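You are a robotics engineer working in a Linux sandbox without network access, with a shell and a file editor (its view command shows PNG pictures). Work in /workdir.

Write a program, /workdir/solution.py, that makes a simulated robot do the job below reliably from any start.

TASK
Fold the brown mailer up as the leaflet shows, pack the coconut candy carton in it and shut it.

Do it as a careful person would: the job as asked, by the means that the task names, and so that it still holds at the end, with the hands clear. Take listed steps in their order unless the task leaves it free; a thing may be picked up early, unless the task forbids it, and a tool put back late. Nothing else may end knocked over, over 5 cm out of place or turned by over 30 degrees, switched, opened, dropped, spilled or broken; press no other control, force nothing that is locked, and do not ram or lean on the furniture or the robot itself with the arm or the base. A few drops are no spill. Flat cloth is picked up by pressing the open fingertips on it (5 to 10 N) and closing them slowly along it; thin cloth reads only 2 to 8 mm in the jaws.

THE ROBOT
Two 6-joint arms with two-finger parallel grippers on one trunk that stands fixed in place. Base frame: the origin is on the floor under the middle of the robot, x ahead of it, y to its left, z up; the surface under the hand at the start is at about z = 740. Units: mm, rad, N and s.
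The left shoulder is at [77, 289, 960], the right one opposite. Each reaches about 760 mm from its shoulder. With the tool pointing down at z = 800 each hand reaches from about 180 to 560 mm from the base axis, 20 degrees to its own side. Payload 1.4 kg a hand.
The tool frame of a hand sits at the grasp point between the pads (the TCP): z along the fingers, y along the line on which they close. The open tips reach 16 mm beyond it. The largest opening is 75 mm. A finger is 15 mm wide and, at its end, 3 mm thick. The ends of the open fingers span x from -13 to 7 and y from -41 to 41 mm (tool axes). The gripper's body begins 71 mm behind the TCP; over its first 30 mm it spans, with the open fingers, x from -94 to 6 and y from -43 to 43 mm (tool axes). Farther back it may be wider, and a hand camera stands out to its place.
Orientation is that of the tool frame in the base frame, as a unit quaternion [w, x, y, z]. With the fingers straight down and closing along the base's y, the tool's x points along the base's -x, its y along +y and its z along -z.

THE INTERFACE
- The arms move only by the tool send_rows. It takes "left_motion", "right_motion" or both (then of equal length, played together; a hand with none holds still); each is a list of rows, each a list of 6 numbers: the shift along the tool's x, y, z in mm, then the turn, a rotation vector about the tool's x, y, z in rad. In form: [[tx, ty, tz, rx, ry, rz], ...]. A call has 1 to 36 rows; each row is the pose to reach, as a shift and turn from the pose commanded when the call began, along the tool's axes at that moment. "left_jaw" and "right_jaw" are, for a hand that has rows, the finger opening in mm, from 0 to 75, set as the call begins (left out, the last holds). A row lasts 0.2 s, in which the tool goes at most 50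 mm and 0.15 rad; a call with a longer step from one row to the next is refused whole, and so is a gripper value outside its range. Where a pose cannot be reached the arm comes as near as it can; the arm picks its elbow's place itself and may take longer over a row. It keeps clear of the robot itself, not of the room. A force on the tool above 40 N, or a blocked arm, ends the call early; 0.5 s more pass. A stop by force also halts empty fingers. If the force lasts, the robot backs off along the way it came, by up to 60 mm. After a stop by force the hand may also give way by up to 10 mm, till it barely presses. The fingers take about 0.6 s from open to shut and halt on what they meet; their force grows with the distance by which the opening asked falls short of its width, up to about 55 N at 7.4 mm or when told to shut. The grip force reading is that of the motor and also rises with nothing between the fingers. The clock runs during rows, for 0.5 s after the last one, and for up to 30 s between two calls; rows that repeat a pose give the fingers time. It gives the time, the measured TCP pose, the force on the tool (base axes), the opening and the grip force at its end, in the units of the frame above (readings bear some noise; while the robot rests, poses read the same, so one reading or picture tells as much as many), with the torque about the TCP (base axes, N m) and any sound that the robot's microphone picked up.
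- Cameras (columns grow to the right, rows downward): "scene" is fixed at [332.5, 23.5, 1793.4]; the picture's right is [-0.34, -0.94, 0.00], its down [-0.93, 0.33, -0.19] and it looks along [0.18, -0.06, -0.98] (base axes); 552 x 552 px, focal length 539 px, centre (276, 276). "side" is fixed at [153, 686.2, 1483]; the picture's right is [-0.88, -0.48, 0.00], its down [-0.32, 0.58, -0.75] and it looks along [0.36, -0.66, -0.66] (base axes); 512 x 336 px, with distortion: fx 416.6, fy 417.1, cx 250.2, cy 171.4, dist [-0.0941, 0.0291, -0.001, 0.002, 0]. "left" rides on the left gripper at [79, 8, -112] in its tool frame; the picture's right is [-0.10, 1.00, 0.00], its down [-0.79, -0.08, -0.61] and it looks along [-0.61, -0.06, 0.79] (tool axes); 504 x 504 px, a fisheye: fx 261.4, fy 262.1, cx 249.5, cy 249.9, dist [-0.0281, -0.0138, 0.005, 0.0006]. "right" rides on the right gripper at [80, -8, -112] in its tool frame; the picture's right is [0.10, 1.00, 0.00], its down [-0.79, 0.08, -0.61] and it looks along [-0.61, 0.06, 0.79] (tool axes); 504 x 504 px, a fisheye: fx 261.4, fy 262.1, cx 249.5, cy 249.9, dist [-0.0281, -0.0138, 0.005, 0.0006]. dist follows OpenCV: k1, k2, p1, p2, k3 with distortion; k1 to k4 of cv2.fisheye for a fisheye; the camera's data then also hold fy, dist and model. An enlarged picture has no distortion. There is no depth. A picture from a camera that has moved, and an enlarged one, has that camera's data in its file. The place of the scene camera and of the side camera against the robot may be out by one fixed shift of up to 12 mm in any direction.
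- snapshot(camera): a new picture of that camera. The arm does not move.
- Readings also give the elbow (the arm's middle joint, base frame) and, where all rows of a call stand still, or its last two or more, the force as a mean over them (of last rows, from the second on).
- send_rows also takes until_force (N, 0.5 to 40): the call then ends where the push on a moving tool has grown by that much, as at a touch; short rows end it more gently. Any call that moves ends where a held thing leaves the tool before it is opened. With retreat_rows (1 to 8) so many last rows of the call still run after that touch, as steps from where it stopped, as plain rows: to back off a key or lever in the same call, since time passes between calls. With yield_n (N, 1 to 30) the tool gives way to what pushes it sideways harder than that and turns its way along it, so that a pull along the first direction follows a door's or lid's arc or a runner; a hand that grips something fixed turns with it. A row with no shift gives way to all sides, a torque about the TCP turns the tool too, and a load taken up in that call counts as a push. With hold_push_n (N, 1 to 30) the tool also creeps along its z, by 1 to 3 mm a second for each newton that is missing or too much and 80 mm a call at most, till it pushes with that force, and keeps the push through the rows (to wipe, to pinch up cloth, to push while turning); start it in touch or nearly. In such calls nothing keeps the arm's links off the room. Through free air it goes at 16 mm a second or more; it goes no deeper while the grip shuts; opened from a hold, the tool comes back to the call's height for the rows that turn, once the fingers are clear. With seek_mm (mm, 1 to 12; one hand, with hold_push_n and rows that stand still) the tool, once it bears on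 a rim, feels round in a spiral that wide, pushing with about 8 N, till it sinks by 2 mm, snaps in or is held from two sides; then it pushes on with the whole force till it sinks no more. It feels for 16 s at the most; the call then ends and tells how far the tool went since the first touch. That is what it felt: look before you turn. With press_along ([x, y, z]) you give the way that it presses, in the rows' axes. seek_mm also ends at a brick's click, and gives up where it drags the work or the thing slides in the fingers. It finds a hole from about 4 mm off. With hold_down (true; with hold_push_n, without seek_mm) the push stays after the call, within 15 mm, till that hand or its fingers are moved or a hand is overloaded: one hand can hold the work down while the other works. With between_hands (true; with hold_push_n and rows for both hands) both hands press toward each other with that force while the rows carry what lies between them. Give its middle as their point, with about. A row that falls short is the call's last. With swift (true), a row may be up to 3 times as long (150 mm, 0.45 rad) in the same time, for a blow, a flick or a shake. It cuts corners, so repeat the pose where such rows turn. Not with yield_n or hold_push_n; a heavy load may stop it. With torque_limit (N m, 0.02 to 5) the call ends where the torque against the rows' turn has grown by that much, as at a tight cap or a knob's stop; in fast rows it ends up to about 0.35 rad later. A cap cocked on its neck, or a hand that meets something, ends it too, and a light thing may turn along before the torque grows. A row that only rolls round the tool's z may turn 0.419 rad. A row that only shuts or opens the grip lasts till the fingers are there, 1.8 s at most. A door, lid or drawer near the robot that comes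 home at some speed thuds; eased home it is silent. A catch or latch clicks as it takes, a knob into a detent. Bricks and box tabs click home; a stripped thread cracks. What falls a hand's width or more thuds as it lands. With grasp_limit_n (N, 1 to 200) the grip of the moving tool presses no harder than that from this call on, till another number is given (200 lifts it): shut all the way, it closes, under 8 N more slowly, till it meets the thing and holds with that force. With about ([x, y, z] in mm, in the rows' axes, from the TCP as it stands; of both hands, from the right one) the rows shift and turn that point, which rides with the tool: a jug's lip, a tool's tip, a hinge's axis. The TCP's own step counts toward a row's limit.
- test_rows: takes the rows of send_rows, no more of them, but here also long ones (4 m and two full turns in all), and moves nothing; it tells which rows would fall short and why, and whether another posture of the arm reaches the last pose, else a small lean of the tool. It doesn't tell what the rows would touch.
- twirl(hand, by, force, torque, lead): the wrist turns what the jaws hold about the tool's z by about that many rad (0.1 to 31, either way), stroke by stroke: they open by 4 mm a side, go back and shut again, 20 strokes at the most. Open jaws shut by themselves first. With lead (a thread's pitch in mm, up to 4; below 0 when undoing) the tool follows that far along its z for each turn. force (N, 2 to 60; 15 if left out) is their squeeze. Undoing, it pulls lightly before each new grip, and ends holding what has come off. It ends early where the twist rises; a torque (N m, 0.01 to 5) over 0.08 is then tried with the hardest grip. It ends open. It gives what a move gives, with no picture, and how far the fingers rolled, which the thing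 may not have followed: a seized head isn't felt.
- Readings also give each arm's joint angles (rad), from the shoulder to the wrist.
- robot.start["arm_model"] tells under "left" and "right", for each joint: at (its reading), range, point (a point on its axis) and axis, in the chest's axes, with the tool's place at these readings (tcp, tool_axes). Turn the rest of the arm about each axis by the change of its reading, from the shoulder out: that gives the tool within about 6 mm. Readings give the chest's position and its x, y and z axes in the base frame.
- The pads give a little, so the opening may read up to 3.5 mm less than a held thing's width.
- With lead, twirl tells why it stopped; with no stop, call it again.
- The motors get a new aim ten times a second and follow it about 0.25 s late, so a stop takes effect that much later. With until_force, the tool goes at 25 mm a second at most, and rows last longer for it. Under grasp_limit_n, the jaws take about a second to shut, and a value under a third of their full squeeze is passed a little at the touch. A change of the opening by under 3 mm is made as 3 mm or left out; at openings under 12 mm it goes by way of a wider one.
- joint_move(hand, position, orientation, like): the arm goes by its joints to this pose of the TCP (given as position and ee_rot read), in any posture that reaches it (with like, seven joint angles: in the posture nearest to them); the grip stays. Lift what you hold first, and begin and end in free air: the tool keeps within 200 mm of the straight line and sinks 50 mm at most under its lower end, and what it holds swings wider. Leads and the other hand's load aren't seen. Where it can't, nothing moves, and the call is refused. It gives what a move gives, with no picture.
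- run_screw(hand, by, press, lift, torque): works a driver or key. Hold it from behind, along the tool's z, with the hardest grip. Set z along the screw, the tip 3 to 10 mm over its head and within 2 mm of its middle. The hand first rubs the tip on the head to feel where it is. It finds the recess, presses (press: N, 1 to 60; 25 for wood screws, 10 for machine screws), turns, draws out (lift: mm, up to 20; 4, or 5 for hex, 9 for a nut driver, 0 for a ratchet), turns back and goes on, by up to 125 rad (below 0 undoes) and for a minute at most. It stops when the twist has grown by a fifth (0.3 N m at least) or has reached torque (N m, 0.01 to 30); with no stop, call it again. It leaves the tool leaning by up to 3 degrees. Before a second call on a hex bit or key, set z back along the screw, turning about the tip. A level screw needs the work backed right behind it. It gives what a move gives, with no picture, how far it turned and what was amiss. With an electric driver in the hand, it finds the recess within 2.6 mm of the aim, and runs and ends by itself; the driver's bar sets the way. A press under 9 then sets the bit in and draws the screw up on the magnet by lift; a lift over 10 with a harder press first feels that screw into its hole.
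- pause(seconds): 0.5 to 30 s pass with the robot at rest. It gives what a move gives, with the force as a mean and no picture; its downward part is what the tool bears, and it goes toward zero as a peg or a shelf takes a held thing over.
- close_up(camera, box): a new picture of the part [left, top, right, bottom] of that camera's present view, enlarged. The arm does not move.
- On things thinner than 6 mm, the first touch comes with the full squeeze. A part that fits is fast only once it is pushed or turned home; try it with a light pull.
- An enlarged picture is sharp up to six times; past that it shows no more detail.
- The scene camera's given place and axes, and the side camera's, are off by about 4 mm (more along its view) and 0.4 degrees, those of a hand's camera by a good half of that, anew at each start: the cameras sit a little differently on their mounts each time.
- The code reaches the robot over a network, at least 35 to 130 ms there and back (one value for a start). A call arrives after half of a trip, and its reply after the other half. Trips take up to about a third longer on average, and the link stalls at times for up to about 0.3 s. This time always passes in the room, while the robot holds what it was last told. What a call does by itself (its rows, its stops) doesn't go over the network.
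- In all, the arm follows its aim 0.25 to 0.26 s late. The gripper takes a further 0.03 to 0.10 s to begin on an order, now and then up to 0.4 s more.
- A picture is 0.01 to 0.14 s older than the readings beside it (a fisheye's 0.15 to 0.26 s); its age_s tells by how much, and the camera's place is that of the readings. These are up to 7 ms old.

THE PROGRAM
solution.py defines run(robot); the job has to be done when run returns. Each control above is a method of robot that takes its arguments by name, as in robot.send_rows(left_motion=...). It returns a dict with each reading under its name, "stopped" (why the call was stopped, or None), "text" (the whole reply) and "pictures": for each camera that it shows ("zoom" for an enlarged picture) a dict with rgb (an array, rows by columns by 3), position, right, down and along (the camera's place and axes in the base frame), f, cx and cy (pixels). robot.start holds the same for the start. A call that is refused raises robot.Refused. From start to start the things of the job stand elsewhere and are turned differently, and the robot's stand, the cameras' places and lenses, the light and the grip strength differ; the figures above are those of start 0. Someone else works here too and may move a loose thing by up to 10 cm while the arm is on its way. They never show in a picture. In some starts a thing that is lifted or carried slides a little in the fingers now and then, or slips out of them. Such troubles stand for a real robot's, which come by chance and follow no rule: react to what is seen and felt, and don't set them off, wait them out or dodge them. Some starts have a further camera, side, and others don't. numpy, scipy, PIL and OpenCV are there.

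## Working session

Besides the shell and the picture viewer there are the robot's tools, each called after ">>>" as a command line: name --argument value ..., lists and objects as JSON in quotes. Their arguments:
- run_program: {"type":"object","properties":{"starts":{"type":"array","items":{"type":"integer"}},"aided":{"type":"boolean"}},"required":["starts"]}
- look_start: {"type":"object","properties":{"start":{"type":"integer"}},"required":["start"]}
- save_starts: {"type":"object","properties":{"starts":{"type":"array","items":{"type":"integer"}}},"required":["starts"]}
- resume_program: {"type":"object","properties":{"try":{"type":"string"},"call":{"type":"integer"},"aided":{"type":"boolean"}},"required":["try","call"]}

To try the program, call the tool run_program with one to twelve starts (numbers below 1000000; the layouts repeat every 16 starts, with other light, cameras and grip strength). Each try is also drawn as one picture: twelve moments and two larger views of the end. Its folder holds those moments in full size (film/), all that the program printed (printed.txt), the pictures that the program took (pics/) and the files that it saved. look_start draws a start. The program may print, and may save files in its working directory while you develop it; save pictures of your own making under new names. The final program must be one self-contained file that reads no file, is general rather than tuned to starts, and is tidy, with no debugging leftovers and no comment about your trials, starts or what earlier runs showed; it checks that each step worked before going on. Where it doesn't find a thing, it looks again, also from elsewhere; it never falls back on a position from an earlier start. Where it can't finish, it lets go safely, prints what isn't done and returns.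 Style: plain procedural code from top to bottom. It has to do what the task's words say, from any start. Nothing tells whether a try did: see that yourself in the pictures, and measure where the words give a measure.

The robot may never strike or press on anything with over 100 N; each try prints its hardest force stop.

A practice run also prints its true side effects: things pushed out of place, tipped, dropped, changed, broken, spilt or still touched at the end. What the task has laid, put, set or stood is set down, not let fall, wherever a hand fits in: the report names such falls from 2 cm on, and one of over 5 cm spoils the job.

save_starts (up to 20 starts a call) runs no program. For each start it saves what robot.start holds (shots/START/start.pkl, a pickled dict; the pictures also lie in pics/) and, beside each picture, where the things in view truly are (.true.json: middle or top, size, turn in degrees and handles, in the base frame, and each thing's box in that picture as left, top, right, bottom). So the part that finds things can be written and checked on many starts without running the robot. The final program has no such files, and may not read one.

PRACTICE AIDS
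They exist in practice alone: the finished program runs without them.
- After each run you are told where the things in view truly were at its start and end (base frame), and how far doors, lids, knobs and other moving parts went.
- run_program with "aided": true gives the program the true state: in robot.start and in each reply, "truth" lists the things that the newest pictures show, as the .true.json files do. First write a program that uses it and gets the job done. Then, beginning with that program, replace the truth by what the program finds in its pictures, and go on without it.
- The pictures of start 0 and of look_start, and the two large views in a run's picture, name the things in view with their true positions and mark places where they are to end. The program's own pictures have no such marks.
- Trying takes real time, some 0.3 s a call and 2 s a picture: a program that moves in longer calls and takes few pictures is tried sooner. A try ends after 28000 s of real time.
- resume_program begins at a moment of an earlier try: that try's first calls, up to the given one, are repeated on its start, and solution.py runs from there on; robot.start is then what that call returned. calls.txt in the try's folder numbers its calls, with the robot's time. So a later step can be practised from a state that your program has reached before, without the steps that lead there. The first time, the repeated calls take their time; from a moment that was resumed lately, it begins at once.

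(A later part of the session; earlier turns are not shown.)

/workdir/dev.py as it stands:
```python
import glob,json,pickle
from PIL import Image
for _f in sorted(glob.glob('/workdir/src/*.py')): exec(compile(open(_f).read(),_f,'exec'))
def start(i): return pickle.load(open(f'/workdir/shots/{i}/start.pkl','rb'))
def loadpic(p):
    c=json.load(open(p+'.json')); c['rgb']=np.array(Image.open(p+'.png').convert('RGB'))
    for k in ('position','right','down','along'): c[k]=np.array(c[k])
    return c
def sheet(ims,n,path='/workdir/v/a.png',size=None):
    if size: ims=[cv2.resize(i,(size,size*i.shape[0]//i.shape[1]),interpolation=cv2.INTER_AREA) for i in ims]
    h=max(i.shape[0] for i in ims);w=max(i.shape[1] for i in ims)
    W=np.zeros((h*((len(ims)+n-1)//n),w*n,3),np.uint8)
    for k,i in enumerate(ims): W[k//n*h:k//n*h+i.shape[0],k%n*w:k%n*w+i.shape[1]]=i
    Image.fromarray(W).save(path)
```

```bash
cd /workdir && cat src/60_fold.py src/70_shut.py
```

```text
# ---------------------------------------------------------------- handling the mailer

FLEX = 0.42


def on_box(p, R):
    return S["box"] @ frame(p, R)


def box_push(force):
    return S["box"][:3, :3] @ np.asarray(force, float)


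def tip_on_box(hand):
    return (inverse(S["box"]) @ tip(hand))[:3, 3]


def felt(hand):
    """Where the fingertips are in the mailer's frame while they push: the links bend more than the motors read."""
    return carry(inverse(S["box"]), tip(hand)[:3, 3] - FLEX * S["push"][hand])


def raised(T, mm):
    return frame(T[:3, 3] + mm * UP, T[:3, :3])


def press_on(hand, T, newtons):
    """Come down on the board from a little above it, and keep it pressed to the table."""
    glide(hand, raised(T, 7), mm=25)
    settle(hand, 2)
    glide(hand, T, (T, -newtons * UP), mm=4)


def let_up(hand, mm=15):
    T = aim(hand)
    glide(hand, T, raised(T, mm), mm=20)


def swung(name, degrees):
    return panel_poses(np.eye(4), {**S["folds"], name: degrees})[name]


def about_crease(name, p):
    """The distance of a point in the mailer's frame from a panel's crease, and its angle round that crease."""
    _, (x, y), (u, v), _ = PANELS[name]
    p = carry(inverse(swung(name, 0)), p)
    out, up = (p[0] - x) * u + (p[1] - y) * v, p[2] - BOARD / 2
    return np.hypot(out, up), np.degrees(np.arctan2(up, out))


def pry_up(hand, name, spot, out, camera, need, preload, top):
    """Lift a flap that lies on the table with a finger's pad that bears on its edge."""
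    R, down, spot = attitude(out, 15, camera), -4 * UP, np.array([*spot, BOARD / 2])
    corner = -9.7 * heading(out) + 1.9 * UP
    length = about_crease(name, spot)[0]

    def edge(degrees, off=0):
        return on_box(carry(swung(name, degrees), spot + off * heading(out)) + corner, R)

    def lifted(degrees, share=1):
        force = need * min(1, degrees / 12) * UP - preload * heading(out)
        return edge(degrees), share * box_push(swung(name, degrees)[:3, :3] @ force)

    glide(hand, raised(edge(0, 11), 15), raised(edge(0, 7), 5), jaw=20)
    settle(hand, 1.5)
    work(hand, edge(0, 7), (edge(0, 7), down), *[(edge(0), down - box_push(n * heading(out))) for n in (3, preload + 1)], mm=4)
    work(hand, *[lifted(a) for a in np.arange(0, top + 1, np.degrees(3 / length))])
    rest(2)
    note("pried %.0f %.0f" % about_crease(name, felt(hand) - corner), hand)
    work(hand, lifted(0.8 * top, 0.7), lifted(0.6 * top, 0.4), edge(0.4 * top), edge(0.4 * top, 14))


def push_over(hand, name, spot, lean, first, last, need):
    """Push a flap round its crease with the fingertips on its outer face, and hold it there till the crease has set."""
    out = np.degrees(np.arctan2(*PANELS[name][2][::-1]))
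    length, behind = about_crease(name, (*spot, -3))

    def station(degrees, force):
        T = swung(name, degrees)
        return on_box(carry(T, (*spot, -3)), attitude(out, lean(degrees), 180)), box_push(force * T[:3, 2])

    def resisting(degrees):
        return np.interp(degrees, [60, 100, 130, 148], [0.26, 0.18, 0.2, 0.45]) * need / length * 1000

    steps = np.linspace(first, last - 3, int((last - first) / 8) + 2)
    work(hand, *[station(a, resisting(a) * min(1, (a - first) / (20 + first / 3))) for a in steps])
    force, goal = resisting(last - 3), last - 3
    for _ in range(6):
        now = about_crease(name, felt(hand))[1] - behind
        note("pushed %.1f %.1f" % (now, force), hand)
        if now > last - 1.5:
            break
        force += 0.3 * np.radians(goal - now) * length
        goal = last
        work(hand, station(last, force))
    rest(4)
    note("held %.1f" % (about_crease(name, felt(hand))[1] - behind), hand)
    work(hand, *[station(last * s, min(force, resisting(130)) * max(0, s - 0.6) * 2.5) for s in (0.9, 0.8, 0.7, 0.6, 0.59 - 15 / length / np.radians(last))])


def sided(hand, toward, lean, camera):
    """An attitude given for the right hand, mirrored for the left."""
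    return attitude(toward, lean, camera) if hand == "right" else attitude(180 - toward, lean, 180 - camera)


def on_side(hand, x, y, z):
    return np.array([-SIDE[hand] * x, y, z])


def grip_front(hand):
    T = on_box(on_side(hand, 45, -59, 30), sided(hand, 0, 30, 0))
    over = frame(T[:3, 3] + box_push((0, -np.tan(np.radians(90 - S["folds"]["front"])) * 45, 0)), T[:3, :3])
    glide(hand, raised(over, 50), jaw=45)
    glide(hand, over, mm=20)
    settle(hand, 2)
    glide(hand, T, T, T, T, jaw=0)
    S["folds"]["front"] = 90


def fold_ear(hand, wall, last):
    name = f"{hand} {wall} ear"
    spot, attitudes = {"back": ((128, 77, -5), [(0, -5, 60, -95), (60, -5, 62, -95), (95, -15, 62, -105), (150, -40, 57, -130)]),
                       "front": ((128, -81, -5), [(0, -25, 40, -25), (60, -10, 40, -10), (150, 0, 40, 0)])}[wall]
    spot, attitudes = on_side(hand, *spot), np.array(attitudes)
    length, behind = about_crease(name, carry(swung(name, 0), spot))

    def station(degrees, force=0):
        T = swung(name, degrees)
        R = sided(hand, *[np.interp(degrees, attitudes[:, 0], column) for column in attitudes.T[1:]])
        return on_box(carry(T, spot), R), box_push(force * T[:3, 2])

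    first = S["folds"][name] - 22
    A = station(first)[0]
    glide(hand, frame(A[:3, 3] + box_push(on_side(hand, 45, -10, 65)), A[:3, :3]), frame(A[:3, 3] + box_push(on_side(hand, 35, 0, 20)), A[:3, :3]), A, jaw=0)
    settle(hand, 2)
    note("behind", hand)
    work(hand, *[station(a, np.interp(a - first, [15, 35, 150], [0, 2.3, 1.4])) for a in np.linspace(first, last, 16)[1:]])
    note("pushed %.0f %.1f" % (about_crease(name, felt(hand))[0], about_crease(name, felt(hand))[1] - behind), hand)
    rest(4)
    note("held", hand)
    work(hand, *[station(a) for a in np.linspace(last, 0.59 * last - 25, 6)[1:]])
    A = aim(hand)
    glide(hand, frame(A[:3, 3] + box_push(on_side(hand, 60, 0, 70)), A[:3, :3]))


def raise_side(hand):
    holder, name = OTHER[hand], hand + " outer"
    H, pivot = aim(holder), S["box"] @ frame(on_side(hand, -93, 0, 0))
    tilted = pivot @ frame(R=about("y", 6.5 * SIDE[hand])) @ inverse(pivot) @ H
    R = sided(hand, -15, 60, -105)
    glide(hand, on_box(on_side(hand, 245, -10, 70), R), on_box(on_side(hand, 235, -10, 14), R), jaw=0)
    glide(holder, H, tilted, tilted)
    settle(hand, 2)
    note("tilted", holder)
    glide(hand, on_box(on_side(hand, 195, 0, 13), R), mm=15)
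    glide(holder, H, (H, -12 * UP))
    note("under", hand)

    def station(degrees, force):
        T = swung(name, degrees)
        R = sided(hand, -15, np.interp(degrees, [20, 90], [60, 40]), -105)
        return on_box(carry(T, on_side(hand, 190, 0, -3)), R), box_push(force * T[:3, 2])

    work(hand, *[station(a, 2) for a in np.linspace(14, 96, 12)])
    rest(4)
    note("held", hand)
    work(hand, *[station(a, 0) for a in np.linspace(90, 40, 5)])
    glide(hand, on_box(on_side(hand, 220, -10, 90), sided(hand, -15, 45, -105)))


def roll_side(hand):
    R = sided(hand, -90, 25, -90)

    def station(x, z, fx=0, fz=0, gap=58):
        return on_box(on_side(hand, x + gap / 2, 0, z), R), box_push(on_side(hand, fx, 0, fz))

    glide(hand, station(195, 120), station(185, 85), jaw=58)
    settle(hand, 2)
    arc = [station(90 - 38 * np.sin(u) + 4 * np.cos(u), 60 + 38 * np.cos(u) + 3 * np.sin(u), -2.5 * np.cos(u), -4 * np.sin(u))
           for u in np.radians([20, 45, 70, 90])]
    work(hand, station(150, 88, -1), station(125, 95, -2), station(98, 100, -2.5), *arc, mm=12)
    note("roll", hand)
    work(hand, station(52, 48, 1, -4), mm=6)
    note("down", hand)
    glide(hand, station(55, 38, 1, -3, 45), station(55, 26, 1, -2, 45), jaw=45, mm=6)
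    tilted = about("y", 9 * SIDE[hand]) @ R

    def astride(x, z, force):
        return on_box(on_side(hand, x, 0, z), tilted), -force * UP

    glide(hand, *[astride(81, 20, 1)] * 3, jaw=30)
    note("astride", hand)
    glide(hand, *[astride(*v) for v in ((86, 20, 2), (89, 20, 6), (90, 19, 12), (90, 18, 18), (90, 17, 22), (90, 17, 22),
                                        (90, 17, 22), (90, 16, 24))], jaw=0, grasp_limit_n=36)
    note("pinch %.1f %.1f" % (S["reply"][hand + "_finger_gap"], S["reply"][hand + "_grip_force"]), hand)
    glide(hand, astride(90, 21, 6))
    glide(hand, *[astride(90, 21, 3)] * 3, astride(88, 80, 0), jaw=40, grasp_limit_n=200)
    note("open", hand)


def seat_side(hand):
    def station(z, force=0):
        return on_box(on_side(hand, 80, 0, z), sided(hand, -10, 55, -100)), -force * UP

    glide(hand, raised(aim(hand), 15), station(95), station(75), jaw=0)
    settle(hand, 1.5)
    glide(hand, station(63), station(63, 24), station(63, 24), mm=4)
    note("seated", hand)
    glide(hand, station(63), station(95))


def let_go(hand):
    T = aim(hand)
    glide(hand, T, T, T, raised(T, 70), jaw=45)


def stand_by(hand):
    glide(hand, on_box(on_side(hand, 235, -70, 150), sided(hand, -45, 30, -90)))


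def move_box(hand, goal):
    start, held = S["box"], inverse(S["box"]) @ aim(hand)
    glide(hand, *[blend(start, goal, s) @ held for s in np.linspace(0, 1, int(np.degrees(apart(start, goal)[1]) / 5) + 2)[1:]])
    S["box"] = goal


def stand_lid(hand):
    R = sided(hand, -10, 60, -100)

    def station(degrees, out=0, force=0):
        return on_box(carry(swung("back", degrees), on_side(hand, 108 + out, 172, -4)), R), box_push((0, -force, 0))

    first = S["folds"]["back"] - 10
    glide(hand, raised(station(first + 15, 75)[0], 25), station(first, 50), station(first), jaw=0)
    glide(hand, station(first + 10, 0, 0.3), station(94, 0, 0.8), mm=10)
    glide(hand, station(70), station(70, 50), raised(station(90, 80)[0], 25))


def shifted(T, hand, x, y, z):
    return frame(T[:3, 3] + box_push(on_side(hand, x, y, z)), T[:3, :3])


# ---------------------------------------------------------------- the lid

def fold_tuck():
    z = -heading(48)

    def station(lid, tuck, out=0, force=0):
        T = panel_poses(S["box"], dict(S["folds"], lid=lid, tuck=tuck))["tuck"]
        pull = box_push(force * swung("lid", lid)[:3, 2])
        return T @ frame((50, 255, BOARD / 2) - out * z, np.array([heading(-42), UP, z]).T), pull

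    lid, tuck = S["folds"]["lid"], S["folds"]["tuck"]
    glide("right", station(lid, tuck + 20, 90), station(lid, tuck, 50), jaw=50)
    settle("right", 2)
    glide("right", station(lid, tuck), mm=15)
    settle("right", 1.5)
    glide("right", *[station(lid, tuck)] * 4, jaw=0)
    note("gripped %.1f" % S["reply"]["right_finger_gap"], "right")
    work("right", *[station(-60 * s ** 1.6, 148 * s, 0, -4 * s) for s in np.linspace(0, 1, 22)[1:]])
    note("folded", "right")
    rest(4)
    note("held", "right")
    work("right", *[station(a, 83 - a, 0, 0) for a in np.linspace(-60, 0, 8)[1:]], station(8, 72, 0, 2))
    note("back", "right")
    rest(1)
    glide("right", station(-5, 84))
    glide("right", *[station(-5, 84)] * 3, station(-5, 80, 60), jaw=30)


def fold_wing(hand):
    R, gap = sided(hand, -12, 72, -12), 40

    def station(lid, x, y, fx=0, fy=0):
        """The front finger's tip that far from the wing's crease, outward and backward."""
        p = carry(swung("lid", lid), on_side(hand, 82 + x, 170, BOARD / 2 - y))
        return on_box(p + R[:, 1] * np.sign(R[1, 1]) * gap / 2, R), box_push(on_side(hand, fx, fy, 0))

    lid = S["folds"]["lid"]
    glide(hand, raised(station(lid, 110, 10)[0], 30), station(lid, 75, 22), station(lid, 33, 20), jaw=gap)
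    settle(hand, 2)
    arc = [station(a, 33 * np.cos(u) + 3 * np.sin(u), 5 * np.cos(u) - 32 * np.sin(u), -f * np.sin(u), -f * np.cos(u))
           for u, f, a in zip(np.radians([0, 15, 30, 45, 60, 75, 90]), [0, 4, 5, 5, 5, 4.5, 4], [lid, 3, 5, 5, 4, 2, -2])]
    work(hand, *arc)
    note("half", hand)
    work(hand, station(-4, -6, -30, -4, 0), station(-6, -14, -27, -4, 1), station(-8, -21, -24, -3.5, 1.5))
    note("round", hand)
    T = on_box(carry(swung("lid", -8), on_side(hand, 52, 170, 8)), R)
    glide(hand, *[(T, box_push(on_side(hand, -3, 0, 0)))] * 4, jaw=20)
    glide(hand, *[(T, box_push(on_side(hand, -3, 0, 0)))] * 3, jaw=9)
    note("pinched %.1f" % S["reply"][hand + "_finger_gap"], hand)
    rest(1.5)
    note("held", hand)
    glide(hand, T, T, T, shifted(T, hand, 30, -15, 10), shifted(T, hand, 100, -25, 30), jaw=75)


def hold_side(hand):
    def station(z, force=0):
        return on_box(on_side(hand, 86, -10, z), sided(hand, 0, 50, 0)), -force * UP

    glide(hand, shifted(station(90)[0], hand, 50, -10, 15), station(75), jaw=56)
    settle(hand, 1.2)
    glide(hand, station(65), station(65, 22), mm=4)


def shut_lid():
    def station(lid, along, pitch, gap=36, off=0, inward=0, closing=0):
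        """The rear finger's tip lies on the lid, that far along it; the front one bears on the tuck."""
        T = swung("lid", lid)
        R = about("x", pitch) @ attitude(0, np.interp(lid, [0, 50], [48, 25]), 0)
        return on_box(carry(T, (5, 117 + along, -off)) - R[:, 1] * np.sign(R[1, 1]) * gap / 2, R), box_push(closing * T[:3, 2] - inward * T[:3, 1])

    lid = S["folds"]["lid"]
    glide("right", shifted(station(lid, 135, 15, 46, 5)[0], "right", 80, -20, 0), station(lid, 135, 5, 46, 5), jaw=46)
    settle("right", 1.5)
    work("right", station(lid, 120, 3, 46, 5), station(lid, 108, 3, 46, 3, 6), station(lid, 99, 3, 46, 2, 6.5), mm=5)
    note("engaged", "right")
    glide("right", *[station(lid + 3, 99, 5, 38, 0, 6.5)] * 2, jaw=38)
    note("narrow", "right")
    for part in ([12, 20, 30], [40, 50], [57, 63], [67, 71]):
        work("right", *[station(a, 99 - 0.17 * a, 0.72 * a, 36, 0, 6.5, 1.5) for a in part], mm=15)
        note("lid %d" % part[-1], "right")
    work("right", station(72, 87, 38, 36, 0, 2, 4), station(73, 87, 24, 36, 0, 0, 5), station(74, 87, 10, 36, 0, 0, 5))
    note("rolled", "right")
    T = aim("left")
    glide("left", T, shifted(T, "left", 25, 0, 15), shifted(T, "left", 90, 0, 60))
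    glide("right", station(78, 78, 8, 56, 0, 0, 6), station(90, 78, 5, 56, 0, 0, 7), station(90, 78, 5, 56, 0, 0, 14), jaw=56, mm=8)
    note("pressed", "right")
    rest(4)
    T = aim("right")
    glide("right", T, raised(T, 70))
```

```bash
cd /workdir; echo ------; cat old/exp_030.py; echo ------; cat exp_walls.py; echo -----; cat old/exp_048.py; echo ----; cat exp.py; echo -----; cat cal5.py
```

```text
------
def refresh():
    S['robot'].snapshot(camera='scene'); S['box']=true_box()
def run(robot):
    begin(robot,'/workdir/runs/028_start11/pried.pkl'); F=TRUE['folds']; H=aim('left')
    RL=attitude(90,60,180); RR=attitude(-90,15,180)
    glide('left',H,raised(H,50),on_box((-25,310,70),RL),on_box((-25,310,22),RL)); refresh()
    a=F['front']; spot=lambda a,z: on_box(carry(swung('front',a),(-25,-101,z)),RR)
    glide('right',raised(aim('right'),25),spot(a,20),jaw=0); settle('right',2)
    glide('right',*[spot(b,4) for b in np.linspace(a,0,4)],(spot(0,4),-5*UP),mm=8); note('seesaw','right')
    glide('left',on_box((-25,258,20),RL)); settle('left',2); zoom(cam='side',mm=300)
    H=on_box((-25,-30,4),attitude(-90,46,180))
    glide('right',*[spot(b,4) for b in np.linspace(0,a,4)],spot(a,30),mm=10);  note('down','right')
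    glide('right',raised(H,45)); press_on('right',H,20); refresh(); note('hold','right'); zoom(cam='side',mm=300); checkpoint('under')
    if F['back']<2 and 'DRY' not in globals(): return
    push_over('left','back',(-25,258),lambda a:np.interp(a,[60,120],[60,45]),6,122,1)
    refresh(); note('after','left'); zoom(cam='side',mm=300)
    a=F['back']; RL=attitude(90,65,180)
    glide('left',on_box(carry(swung('back',a),(-25,200,-35)),RL),on_box(carry(swung('back',a),(-25,108,-18)),RL)); settle('left',2)
    push_over('left','back',(-25,108),lambda a:np.interp(a,[80,148],[65,25]),a-8,148,1)
    refresh(); note('after','left'); zoom(cam='side',mm=300); checkpoint('back')
    H=on_box((-32,12,4),attitude(180,8,180)); RR=attitude(-90,58,180); RL=attitude(130,20,200); a=F['front']
    glide('right',aim('right'),raised(aim('right'),45),on_box((-25,-140,60),RR),on_box((-25,-135,16),RR))
    glide('left',on_box((-120,140,185),RL),on_box((-120,-12,185),RL),raised(H,130),raised(H,25)); press_on('left',H,12); refresh(); note('hold','left')
    glide('right',on_box(carry(swung('front',a-12),(-25,-107,-3)),RR)); settle('right',2); note('behind','right')
    push_over('right','front',(-25,-107),lambda a:np.interp(a,[40,90],[58,68]),a-12,148,1)
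    refresh(); note('after','right'); zoom(cam='side',mm=300);checkpoint('front')
------
def refresh():
    S['robot'].snapshot(camera='scene'); S['box']=true_box()
def run(robot):
    begin(robot,'/workdir/runs/017_start11/placed.pkl'); F=TRUE['folds']
    H=on_box((-25,-15,4),attitude(105,35,190))
    glide_both({'right':[on_box((-25,-135,50),attitude(-90,15,180))],'left':[raised(H,25)]})
    press_on('left',H,20); note('hold','left'); refresh()
    pry_up('right','front',(-25,-116),-90,180,5,42)
    RL=attitude(90,60,180); RR=attitude(-90,15,180)
    glide('left',H,raised(H,50),on_box((-25,310,70),RL),on_box((-25,310,22),RL)); refresh(); note('clear','left')
    a=F['front']; spot=lambda a,z: on_box(carry(swung('front',a),(-25,-101,z)),RR)
    glide('right',raised(aim('right'),25),spot(a,20),jaw=0); settle('right',2)
    glide('right',*[spot(b,4) for b in np.linspace(a,0,4)],(spot(0,4),-5*UP),mm=8); note('seesaw','right')
    glide('left',on_box((-25,258,20),RL)); settle('left',2); zoom(cam='side',mm=300)
    H=on_box((-25,18,4),attitude(-90,40,180))
    glide('right',*[spot(b,4) for b in np.linspace(0,a,4)],spot(a,30),mm=10);  note('down','right'); zoom(cam='side',mm=300)
    glide('right',raised(H,35)); press_on('right',H,10); refresh(); note('hold','right'); checkpoint('under')
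    push_over('left','back',(-25,258),RL,6,108,1.4)
    refresh(); note('after','left'); zoom(cam='side',mm=300);checkpoint('back')
    F['back']=min(F['back'],88); H=on_box((-25,0,4),attitude(130,0,180)); RR=attitude(-90,62,180)
    glide('right',aim('right'),raised(aim('right'),40),on_box((-25,-140,60),RR),on_box((-25,-130,8),RR))
    RL=attitude(130,20,200); glide('left',on_box((-120,130,185),RL),on_box((-120,-12,185),RL),raised(H,130),raised(H,25)); press_on('left',H,15); refresh(); note('hold','left')
    a=F['front']; glide('right',on_box(carry(swung('front',a-12),(-25,-107,-3)),RR)); settle('right',2); note('behind','right')
    push_over('right','front',(-25,-107),RR,a-12,101,5.8)
    refresh(); note('after','right'); zoom(cam='side',mm=300);checkpoint('front')
-----
def run(robot):
    begin(robot,'/workdir/runs/047_start11/wings.pkl'); F=TRUE['folds']; S['folds']=dict(F); G=flat_pose(440,-35,-90,740)
    fold_wing('left'); refresh(); note('after','left')
    glide('right',aim('right')); move_box('right',G); let_go('right'); stand_by('right'); refresh(); hold_side('left'); refresh(); note('hold','left'); checkpoint('side')
    shut_lid(); stand_by('right'); refresh(); note('end','right'); rest(10); refresh(); note('end','right'); zoom(mm=150)
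----
def run(robot):
    begin(robot,'/workdir/runs/047_start11/wings.pkl'); F=TRUE['folds']; S['folds']=dict(F); G=flat_pose(440,-35,-90,740)
    fold_wing('left'); refresh(); note('after','left')
    glide('right',aim('right')); move_box('right',G); let_go('right'); stand_by('right'); refresh(); hold_side('left'); refresh(); note('hold','left'); checkpoint('side')
    shut_lid(); stand_by('right'); refresh(); note('end','right'); rest(10); refresh(); note('end','right'); zoom(mm=150)
-----
from dev import *
import time,types
st=start(11);L=pickle.load(open('runs/006_start11/cal.pkl','rb'))
B=flat_pose(443,19,-85,740)
S.update(robot=types.SimpleNamespace(start=st),arm={})
views={};tips={}
t=time.time()
for h in HANDS:
    views[h]=[];prev=None;pics=[]
    for l in L:
        if l['h']!=h: continue
        c=l['pic'];f=fit_camera(c,inverse(B)@camera_pose(c),(30,20,12,6,3,3));pics.append(c)
        if f: views[h].append((l['q'],np.zeros(6) if prev is None else np.clip((l['q']-prev)/0.02,-1,1),*f))
        prev=l['q']
    A=make_arm(st,h);tips[h]=(c,find_fingertips(pics,A['camera']));print(len(views[h]),tips[h][1]-project(c,A['camera'],FINGERTIPS))
print(time.time()-t)
B2=calibrate(views,tips,B);print(time.time()-t,B2[:3,3],yaw_of(B2),np.sqrt((S['fit'].fun**2).mean()));print(S['fit'].x[:54].reshape(2,-1))
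pickle.dump(S['arm'],open('arm11.pkl','wb'))
full=dict(S['arm'])
for sub in (slice(0,8),slice(8,16),slice(0,12)):
    B3=calibrate({h:views[h][sub] for h in HANDS},tips,B)
    for h in HANDS:
        e=np.array([(inverse(B3)@tip_pose(S['arm'][h],v[0]))[:3,3]-(inverse(B2)@tip_pose(full[h],v[0]))[:3,3] for v in views[h]]);print(sub,h,np.sqrt((e**2).mean(0)),abs(e).max(0),B3[:3,3])
for h in HANDS: full[h]['foot']=B@inverse(B2)@full[h]['foot']
pickle.dump(full,open('arm11.pkl','wb'))
```

```bash
cd /workdir && for r in 017 028 030 031 032 040 042 046 047 048; do echo "=== $r"; awk '/^def run/{f=1} f' runs/${r}_start11/solution.py; done; cat dry.py; cat chk.py; cat dev.py; cat pv.py
```

```text
=== 017
def run(robot):
    begin(robot,'/workdir/runs/014_start11/turned.pkl'); S['edge']=362
    for k in range(4):
        slide_blank(flat_pose(440,0,0,740)); S['box']=true_box(); note('slid','left')
        if abs(yaw_of(S['box']))<3: break
    checkpoint('placed')
    H=frame((0,18,4),attitude(-90,40,180))
    glide_both({'left':[on_box((0,285,50),attitude(90,15,180))],'right':[raised(S['box']@H,25)]}); press_on('right',S['box']@H,14); note('hold','right')
    hinge=np.array([0,59,1.5])
    pry_up('left',hinge,90,180,222.3,1.4,4,45); rest(2); note('rest','left'); checkpoint('pried')
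    zoom((0,100,50),220,'side')
=== 028
def run(robot):
    begin(robot,'/workdir/runs/017_start11/placed.pkl'); F=TRUE['folds']
    H=on_box((-25,-5,4),attitude(105,38,190))
    glide_both({'right':[on_box((-25,-135,50),attitude(-90,15,180))],'left':[raised(H,25)]})
    press_on('left',H,23); note('hold','left')
    hand,name,out='right','front',-90
    def show(t,s=0):
        if s: rest(s); S['robot'].snapshot(camera='scene')
        f=np.array(S['reply']['right_wrist_force']); a=np.radians(F['front']); r,b=about_crease('front',felt('right'))
        print(' %s %.1f (%.0f@%.1f) T%.0f R%.0f'%(t,F['front'],r,b,-f[1]*np.sin(a)-f[2]*np.cos(a),-f[1]*np.cos(a)+f[2]*np.sin(a)),end=';')
    for P,t,top in ((13,15,21),(7,15,51)):
        refresh(); print('\n--',P,t,top); gap=20
        R=attitude(out,t,180); tr=np.radians(t); spot=np.array([-25,-116,1.5]); down=-4*UP; a0=F['front']
        fw=-np.cos(tr)*heading(out)+np.sin(tr)*UP
        corner=(gap/2*fw+(3*np.sin(tr)-1.5)*UP)
        edge=lambda a,o=0: on_box(carry(swung(name,a),spot+o*heading(out))+corner,R)
        lifted=lambda a,s=1:(edge(a),s*box_push(swung(name,a)[:3,:3]@(5.3*min(1,a/12)*UP-P*heading(out))))
        glide(hand,raised(edge(0,9),15),raised(edge(0,7),5),jaw=gap); settle(hand,1.5)
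        work(hand,edge(0,7),(edge(0,7),down),(edge(0),down-box_push(3*heading(out))),(edge(0),down-box_push((P+1)*heading(out))),mm=4); show('edge')
        work(hand,*[lifted(a) for a in np.arange(0,top+1,3)]); show('up'); show('w',2)
        work(hand,lifted(top*.8,.7),lifted(top*.6,.4),edge(top*.4),edge(top*.4,14)); show('off')
    if F['front']<18: return
    checkpoint('pried'); let_up('left'); H=on_box((-25,35,4),attitude(105,45,190)); glide('left',raised(H,15)); press_on('left',H,20)
    st=lambda a,f: (on_box(carry(swung(name,a),(-25,-107,-3)),attitude(-90,np.interp(a,[100,170],[50,25]),180)),box_push(f*swung(name,a)[:3,2]))
    glide(hand,on_box((-25,-135,25),attitude(-90,50,180)),on_box((-25,-132,8),attitude(-90,50,180)),jaw=0)
    for last,w in ((90,0),(115,0),(135,0),(135,6),(155,0),(172,0),(172,6)):
        refresh(); a=max(F['front']-15,11); print('\n--',last,w)
        work(hand,st(a,0),*[st(b,3.8*min(1,(b-a)/35)) for b in np.linspace(a,last,9)]); show('up')
        if w: show('w',w)
        work(hand,*[st(b,3*max(0,(b-last*.55)/(last*.45))) for b in np.linspace(last,last*.5-12,7)]); show('off'); show('w',2)
    note('end','right'); checkpoint('flat')
=== 030
def run(robot):
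    begin(robot,'/workdir/runs/028_start11/pried.pkl'); F=TRUE['folds']; H=aim('left')
    RL=attitude(90,60,180); RR=attitude(-90,15,180)
    glide('left',H,raised(H,50),on_box((-25,310,70),RL),on_box((-25,310,22),RL)); refresh()
    a=F['front']; spot=lambda a,z: on_box(carry(swung('front',a),(-25,-101,z)),RR)
    glide('right',raised(aim('right'),25),spot(a,20),jaw=0); settle('right',2)
    glide('right',*[spot(b,4) for b in np.linspace(a,0,4)],(spot(0,4),-5*UP),mm=8); note('seesaw','right')
    glide('left',on_box((-25,258,20),RL)); settle('left',2); zoom(cam='side',mm=300)
    H=on_box((-25,-30,4),attitude(-90,46,180))
    glide('right',*[spot(b,4) for b in np.linspace(0,a,4)],spot(a,30),mm=10);  note('down','right')
    glide('right',raised(H,45)); press_on('right',H,20); refresh(); note('hold','right'); zoom(cam='side',mm=300); checkpoint('under')
    if F['back']<2 and 'DRY' not in globals(): return
    push_over('left','back',(-25,258),lambda a:np.interp(a,[60,120],[60,45]),6,122,1)
    refresh(); note('after','left'); zoom(cam='side',mm=300)
    a=F['back']; RL=attitude(90,65,180)
    glide('left',on_box(carry(swung('back',a),(-25,200,-35)),RL),on_box(carry(swung('back',a),(-25,108,-18)),RL)); settle('left',2)
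    push_over('left','back',(-25,108),lambda a:np.interp(a,[80,148],[65,25]),a-8,148,1)
    refresh(); note('after','left'); zoom(cam='side',mm=300); checkpoint('back')
    H=on_box((-32,12,4),attitude(180,8,180)); RR=attitude(-90,58,180); RL=attitude(130,20,200); a=F['front']
    glide('right',aim('right'),raised(aim('right'),45),on_box((-25,-140,60),RR),on_box((-25,-135,16),RR))
    glide('left',on_box((-120,140,185),RL),on_box((-120,-12,185),RL),raised(H,130),raised(H,25)); press_on('left',H,12); refresh(); note('hold','left')
    glide('right',on_box(carry(swung('front',a-12),(-25,-107,-3)),RR)); settle('right',2); note('behind','right')
    push_over('right','front',(-25,-107),lambda a:np.interp(a,[40,90],[58,68]),a-12,148,1)
    refresh(); note('after','right'); zoom(cam='side',mm=300);checkpoint('front')
=== 031
def run(robot):
    begin(robot,'/workdir/runs/030_start11/front.pkl'); F=TRUE['folds']; S['folds']=dict(F)
    glide('right',raised(aim('right'),10),on_box((-25,-150,90),attitude(-90,50,180)),frame((360,-290,880),attitude(180,20,180)))
    let_up('left',85); refresh(); grip_front('left'); note('grip','left')
    B=S['box']; G=flat_pose(440,0,-90,740); rel=inverse(B)@aim('left')
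    glide('left',*[blend(B,G,s)@rel for s in np.linspace(0,1,19)[1:]]); settle('left',1.5); S['box']=G; refresh(); note('turned','left')
    glide('left',(aim('left'),-8*UP)); refresh(); note('pressed','left'); zoom(cam='side',mm=300); checkpoint('turned')
    fold_ear('right','back',148); refresh(); note('after','right'); zoom(cam='side',mm=300)
    fold_ear('right','front',148); refresh(); note('after','right'); zoom(cam='side',mm=300); checkpoint('rears')
=== 032
def run(robot):
    begin(robot,'/workdir/runs/031_start11/rears.pkl'); F=TRUE['folds']; S['folds']=dict(F)
    raise_side('right'); refresh(); note('after','right'); zoom(cam='scene',mm=200); checkpoint('rup')
    if F['right outer']<30 and 'DRY' not in globals(): return
    roll_side('right'); refresh(); note('after','right'); zoom(cam='scene',mm=160); checkpoint('rroll')
=== 040
def run(robot):
    begin(robot,'/workdir/runs/039_start11/rroll.pkl'); F=TRUE['folds']; S['folds']=dict(F); hand='right'
    st=lambda z,f=0:(on_box((80,0,z),attitude(-10,55,-100)),-f*UP)
    def tell(t): print('%s F %.0f tip %s  outer %.1f top %.1f inner %.1f back %.0f front %.0f'%(t,S['reply']['right_wrist_force'][2],tip_on_box('right'),F['right outer'],F['right top'],F['right inner'],F['back'],F['front']))
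    glide(hand,st(100),st(75),jaw=0); settle(hand,1.5)
    for f in (0,5,10,15,22):
        glide(hand,st(63,f),mm=4); tell('press %d'%f)
    print(S['reply']['text'][-300:])
    glide(hand,st(63),st(80)); tell('off'); rest(5); tell('later')
    glide('right',on_box((220,-60,130),attitude(-40,25,-90))); refresh(); zoom(p=(70,0,30),cam='scene',mm=110); checkpoint('rseat')
=== 042
def run(robot):
    begin(robot,'/workdir/runs/040_start11/rseat.pkl'); F=TRUE['folds']; S['folds']=dict(F); G=flat_pose(440,0,-90,740)
    let_go('left'); stand_by('left'); refresh(); grip_front('right'); move_box('right',G); glide('right',(aim('right'),-10*UP)); refresh(); note('held','right')
    fold_ear('left','back',155); refresh(); note('after','left')
    fold_ear('left','front',148); refresh(); note('after','left')
    raise_side('left'); refresh(); note('after','left')
    roll_side('left'); refresh(); seat_side('left'); stand_by('left'); refresh(); note('after','left'); zoom(mm=200); checkpoint('tray')
=== 046
def run(robot):
    begin(robot,'/workdir/runs/042_start11/tray.pkl'); F=TRUE['folds']; S['folds']=dict(F); G=flat_pose(440,0,-90,740)
    let_go('right'); stand_by('right'); refresh()
    C=flat_pose(649,-163,13,740); rel=frame((0,0,15),attitude(180,33,180)); T=C@rel
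    glide('right',on_box((290,60,150),T[:3,:3]),raised(T,70),raised(T,35),jaw=75); settle('right',2); glide('right',T,mm=12); settle('right',2)
    glide('right',*[T]*6,jaw=0,grasp_limit_n=8); note('carton %.1f %.1f'%(S['reply']['right_finger_gap'],S['reply']['right_grip_force']),'right')
    W=1.5*UP; place=lambda: S['box']@frame((0,2,6),about('x',7))@flat_pose(0,0,180,0)@rel; P=place()
    glide('right',(raised(T,70),W),(on_box((300,120,110),T[:3,:3]),W),(frame(S['box'][:3,3]+box_push((260,-40,110)),P[:3,:3]),W),mm=25); refresh(); note('round','right'); P=place()
    glide('right',(shifted(P,'right',60,-20,90),W),(raised(P,75),W),mm=25); settle('right',2); note('over','right'); glide('right',(raised(P,10),W),mm=15); settle('right',2); note('low','right')
    glide('right',(raised(P,-2),0*UP),mm=5); note('placed','right'); glide('right',P,P,P,jaw=63,grasp_limit_n=200); note('open','right'); glide('right',raised(P,80),shifted(P,'right',100,-30,110),mm=20); refresh(); note('up','right'); print(TRUE.get('carton'))
    stand_by('right'); grip_front('left'); move_box('left',G); glide('left',(aim('left'),-12*UP)); refresh(); note('held','left'); checkpoint('packed')
    fold_tuck(); refresh(); note('after','right'); checkpoint('tuck')
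    if 'DRY' in globals(): F['tuck']=83; F['lid']=-6
    pinch_tuck(); refresh(); note('after','right'); checkpoint('pinched')
    if 'DRY' in globals(): F['tuck']=100
    fold_wing('right'); refresh(); note('after','right')
    if 'DRY' in globals(): F['right wing']=88
    let_go('left'); stand_by('left'); refresh(); grip_front('right'); move_box('right',G); glide('right',(aim('right'),-10*UP)); refresh()
    fold_wing('left'); refresh(); note('after','left'); zoom(mm=200); checkpoint('wings')
    if 'DRY' in globals(): F['left wing']=88
    let_go('right'); refresh(); hold_side('right'); refresh(); note('hold','right'); a=S['folds']['lid']
    glide('left',shifted(on_lid('left',a,off=22)[0],'left',110,0,30),shifted(on_lid('left',a,off=22)[0],'left',40,0,25),on_lid('left',a,off=18),jaw=0); settle('left',2)
    work('left',*[on_lid('left',b,np.interp(b-a,[0,14],[0,3])) for b in np.linspace(a-5,52,9)]); note('half','left'); zoom(mm=200); checkpoint('half')
    let_up('right'); stand_by('right')
    for b in (60,68,76,90): glide('left',on_lid('left',b,3.5),mm=8); note('lid %d'%b,'left')
    glide('left',on_lid('left',90,12)); note('press','left'); rest(4); zoom(mm=200); glide('left',on_lid('left',90),on_lid('left',90,off=70)); stand_by('left'); rest(3); refresh(); note('end','left'); zoom(mm=200)
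=== 047
def run(robot):
    begin(robot,'/workdir/runs/046_start11/tuck.pkl'); F=TRUE['folds']; S['folds']=dict(F); G=flat_pose(440,0,-90,740)
    fold_wing('right'); refresh(); note('after','right')
    if 'DRY' in globals(): F['right wing']=88
    elif F['right wing']<78: return
    let_go('left'); stand_by('left'); refresh(); grip_front('right'); move_box('right',G); glide('right',(aim('right'),-10*UP)); refresh()
    fold_wing('left'); refresh(); note('after','left'); zoom(mm=200); checkpoint('wings')
    if 'DRY' in globals(): F['left wing']=88
    elif F['left wing']<78: return
    let_go('right'); refresh(); hold_side('right'); refresh(); note('hold','right'); a=S['folds']['lid']
    glide('left',shifted(on_lid('left',a,off=22)[0],'left',110,0,30),shifted(on_lid('left',a,off=22)[0],'left',40,0,25),on_lid('left',a,off=18),jaw=0); settle('left',2)
    work('left',*[on_lid('left',b,np.interp(b,[0,14],[0,2.6])) for b in np.linspace(a-5,48,9)]); note('half','left'); zoom(mm=200); checkpoint('half')
    if 'DRY' in globals(): F['lid']=48
    let_up('right'); t=S['folds']['tuck']
    glide('right',shifted(on_tuck(48,t-25)[0],'right',70,-30,0),on_tuck(48,t-22)); settle('right',2); note('before','right')
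    glide('right',on_tuck(48,t,0),on_tuck(48,t+12,4),on_tuck(48,112,5),mm=8); note('pushed','right')
    for b,t,o in ((56,112,38),(63,111,38),(70,108,30),(76,102,20)):
        glide_both({'left':[on_lid('left',b,np.interp(b,[48,70],[3,5]))],'right':[on_tuck(b,t,4.5,o)]}); note('lid %d'%b,'right')
    zoom(mm=200); glide('right',shifted(aim('right'),'right',30,-40,10)); stand_by('right'); note('left it','left')
    glide('left',on_lid('left',90,5),on_lid('left',90,12),mm=8); note('press','left'); rest(4); zoom(mm=200); glide('left',on_lid('left',90),on_lid('left',90,off=70)); stand_by('left'); refresh(); note('end','left'); rest(10); refresh(); note('end','left'); zoom(mm=200)
=== 048
def run(robot):
    begin(robot,'/workdir/runs/047_start11/wings.pkl'); F=TRUE['folds']; S['folds']=dict(F); G=flat_pose(440,-35,-90,740)
    fold_wing('left'); refresh(); note('after','left')
    glide('right',aim('right')); move_box('right',G); let_go('right'); stand_by('right'); refresh(); hold_side('left'); refresh(); note('hold','left'); checkpoint('side')
    shut_lid(); stand_by('right'); refresh(); note('end','right'); rest(10); refresh(); note('end','right'); zoom(mm=150)
"""dry run of exp.py: checks reach, arm-arm distance (commanded and aimed) and hand-panel distance. usage: dry.py [x y yaw]"""
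import sys,types,geo,dev,numpy as np
G=dev.__dict__; S=dev.S; exec(open('/workdir/exp.py').read(),G)
F=dev.TRUE['folds']; GAP={'left':0,'right':0}; CMD={}; PATH={}; MOVING=[]; LOG=[]
class Fake:
    n=0
    def __init__(s,st): s.start=st
    def __getattr__(s,k): return lambda **a: S['reply']
def begin(robot,state=None):
    d,t,n,st=dev.pickle.load(open(state,'rb')); S.update(d); dev.TRUE['box']=t['box']; F.update({k:0 for k in dev.PANELS}); F.update(t['folds']); S['robot']=Fake(st); S['reply']=dict(S['reply'])
    if len(sys.argv)>3: S['box']=dev.flat_pose(*map(float,sys.argv[1:4]),740)
    for h in dev.HANDS: CMD[h]=S['aim'][h]; GAP[h]=S['reply'][h+'_finger_gap']
_wl=G['with_lead']
def with_lead(h,path,pushes): PATH[h]=path; return _wl(h,path,pushes)
def send(commands,jaws=None,**o):
    GAP.update(jaws or {}); n=max(len(c) for c in commands.values()); worst={}
    for i in sorted(set(list(range(0,n,2))+[n-1])):
        real={h:geo.arm_points(h,PATH[h][min(i,len(PATH[h])-1)] if h in commands else S['aim'][h],GAP[h]) for h in dev.HANDS}
        for h in commands: CMD[h]=commands[h][min(i,len(commands[h])-1)]
        cmd={h:geo.arm_points(h,CMD[h],GAP[h]) for h in dev.HANDS}
        c=[('cmd',[b for b in geo.between(cmd['left'],cmd['right']) if 'cam' not in b and ('finger' not in b or 'wrist' in b)][0],22),('arms',geo.between(real['left'],real['right'])[0],20)]
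        for h in commands:
            r=geo.to_panels({k:v for k,v in real[h].items() if k!='finger'},S['box'],F)
            if r: c.append((h,r[0],8))
            r=geo.to_panels({'finger':real[h]['finger']},S['box'],F)
            if r and '-f' in sys.argv: c.append((h+'f',r[0],3))
            c.append((h+' table',min((round(float(P[:,2].min()-740)),k) for k,P in real[h].items() if k!='finger'),12))
            q=np.degrees(PATH[h][min(i,len(PATH[h])-1)]); rg=np.degrees(S['arm'][h]['range']); m=np.minimum(q-rg[:,0],rg[:,1]-q); m[2]=q[2]-17
            c.append((h+' joint',(round(float(m.min())),'J%d'%(m.argmin()+1)),6))
        for k,v,lim in c:
            if v[0]<lim and (k not in worst or v<worst[k]): worst[k]=v
    S['rows']=S.get('rows',0)+n*.2+.7
    if worst:
        f=sys._getframe(1); names=[]
        while f and f.f_code.co_name!='<module>': names.append('%s:%d'%(f.f_code.co_name,f.f_lineno)); f=f.f_back
        print('   !',names[-1],names[-2] if len(names)>2 else '',worst)
    for h in commands: S['reply'][h+'_joint angles']=np.insert(S['aim'][h],2,0); S['reply'][h+'_finger_gap']=GAP[h]
def jump(h,q): dev.take_stock(h,q); CMD[h]=q; S['reply'][h+'_joint angles']=np.insert(q,2,0)
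def folded(fn,i):
    def f(*a,**k):
        r=fn(*a,**k); F[a[1]]=a[i]*.59; return r
    return f
def note(tag,*r):
    if tag.startswith('  short'): print(tag,*r)
def refresh(*a): S['folds']=F
G.update(begin=begin,with_lead=with_lead,send=send,jump=jump,refresh=refresh,zoom=lambda *a,**k:None,checkpoint=lambda n:print('==',n,round(S.get('rows',0))),note=note,FLEX=0,DRY=True)
G['pry_up']=folded(G['pry_up'],7); G['push_over']=folded(G['push_over'],5)
_sw=G['swung']
G['run'](None)
from geo import *
import geo,itertools
def init(x=440,y=0,yaw=-90):
    setup(11,x,y,yaw); S['arm']=pickle.load(open('/workdir/runs/030_start11/front.pkl','rb'))[0]['arm']
def judge(h,T,folds,gap=0,q=None,other=None,tipfree=14,skip=()):
    q,miss,tw=ik(h,T,q); P=arm_points(h,q,gap); L=hand_points(h,gap)['finger']; P['finger']=P['finger'][L[:,2]<-tipfree]
    r=to_panels({k:v for k,v in P.items() if k!='finger'},S['box'],folds,skip); f=to_panels({'f':P['finger']},S['box'],folds,skip)
    d=np.degrees(q); rg=np.degrees(S['arm'][h]['range']); m=np.minimum(d-rg[:,0],rg[:,1]-d); m[2]=d[2]-17
    tb=min((round(float(Q[:,2].min()-740)),k) for k,Q in P.items() if k!='finger')
    return dict(q=q,P=P,miss=round(miss+tw,1),body=r[0] if r else (40,),fin=(f[0][0],f[0][2]) if f else (40,),table=tb,joint=(round(m.min()),'J%d'%(m.argmin()+1)),other=between(P,other)[0] if other else (99,))
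def show(tag,j): print(tag,'miss',j['miss'],j['body'],'fin',j['fin'],'tab',j['table'],j['joint'],j['other'] if j['other'][0]<99 else '',np.degrees(j['q']).round())
import glob,json,pickle
from PIL import Image
for _f in sorted(glob.glob('/workdir/src/*.py')): exec(compile(open(_f).read(),_f,'exec'))
def start(i): return pickle.load(open(f'/workdir/shots/{i}/start.pkl','rb'))
def loadpic(p):
    c=json.load(open(p+'.json')); c['rgb']=np.array(Image.open(p+'.png').convert('RGB'))
    for k in ('position','right','down','along'): c[k]=np.array(c[k])
    return c
def sheet(ims,n,path='/workdir/v/a.png',size=None):
    if size: ims=[cv2.resize(i,(size,size*i.shape[0]//i.shape[1]),interpolation=cv2.INTER_AREA) for i in ims]
    h=max(i.shape[0] for i in ims);w=max(i.shape[1] for i in ims)
    W=np.zeros((h*((len(ims)+n-1)//n),w*n,3),np.uint8)
    for k,i in enumerate(ims): W[k//n*h:k//n*h+i.shape[0],k%n*w:k%n*w+i.shape[1]]=i
    Image.fromarray(W).save(path)
import sys,glob,cv2,numpy as np
from PIL import Image
run=sorted(glob.glob('/workdir/runs/%03d_*'%int(sys.argv[1])))[0]; pat=sys.argv[2] if len(sys.argv)>2 else '*'
n=int(sys.argv[3]) if len(sys.argv)>3 else 4; size=int(sys.argv[4]) if len(sys.argv)>4 else 380
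fs=[f for f in sorted(glob.glob(run+'/pics/*'+pat+'.png')) if '/000_' not in f]
if len(sys.argv)>5: fs=eval('fs[%s]'%sys.argv[5])
ims=[]
for f in fs:
    i=np.array(Image.open(f).convert('RGB')); i=cv2.resize(i,(size,size*i.shape[0]//i.shape[1]),interpolation=cv2.INTER_AREA)
    cv2.putText(i,f.split('/')[-1][:-4],(4,14),0,.45,(255,255,0),1); ims.append(i)
h=max(i.shape[0] for i in ims);W=np.zeros((h*((len(ims)+n-1)//n),size*min(n,len(ims)),3),np.uint8)
for k,i in enumerate(ims): W[k//n*h:k//n*h+i.shape[0],k%n*size:k%n*size+size]=i
Image.fromarray(W).save('/workdir/v/a.png'); print(len(ims))
```

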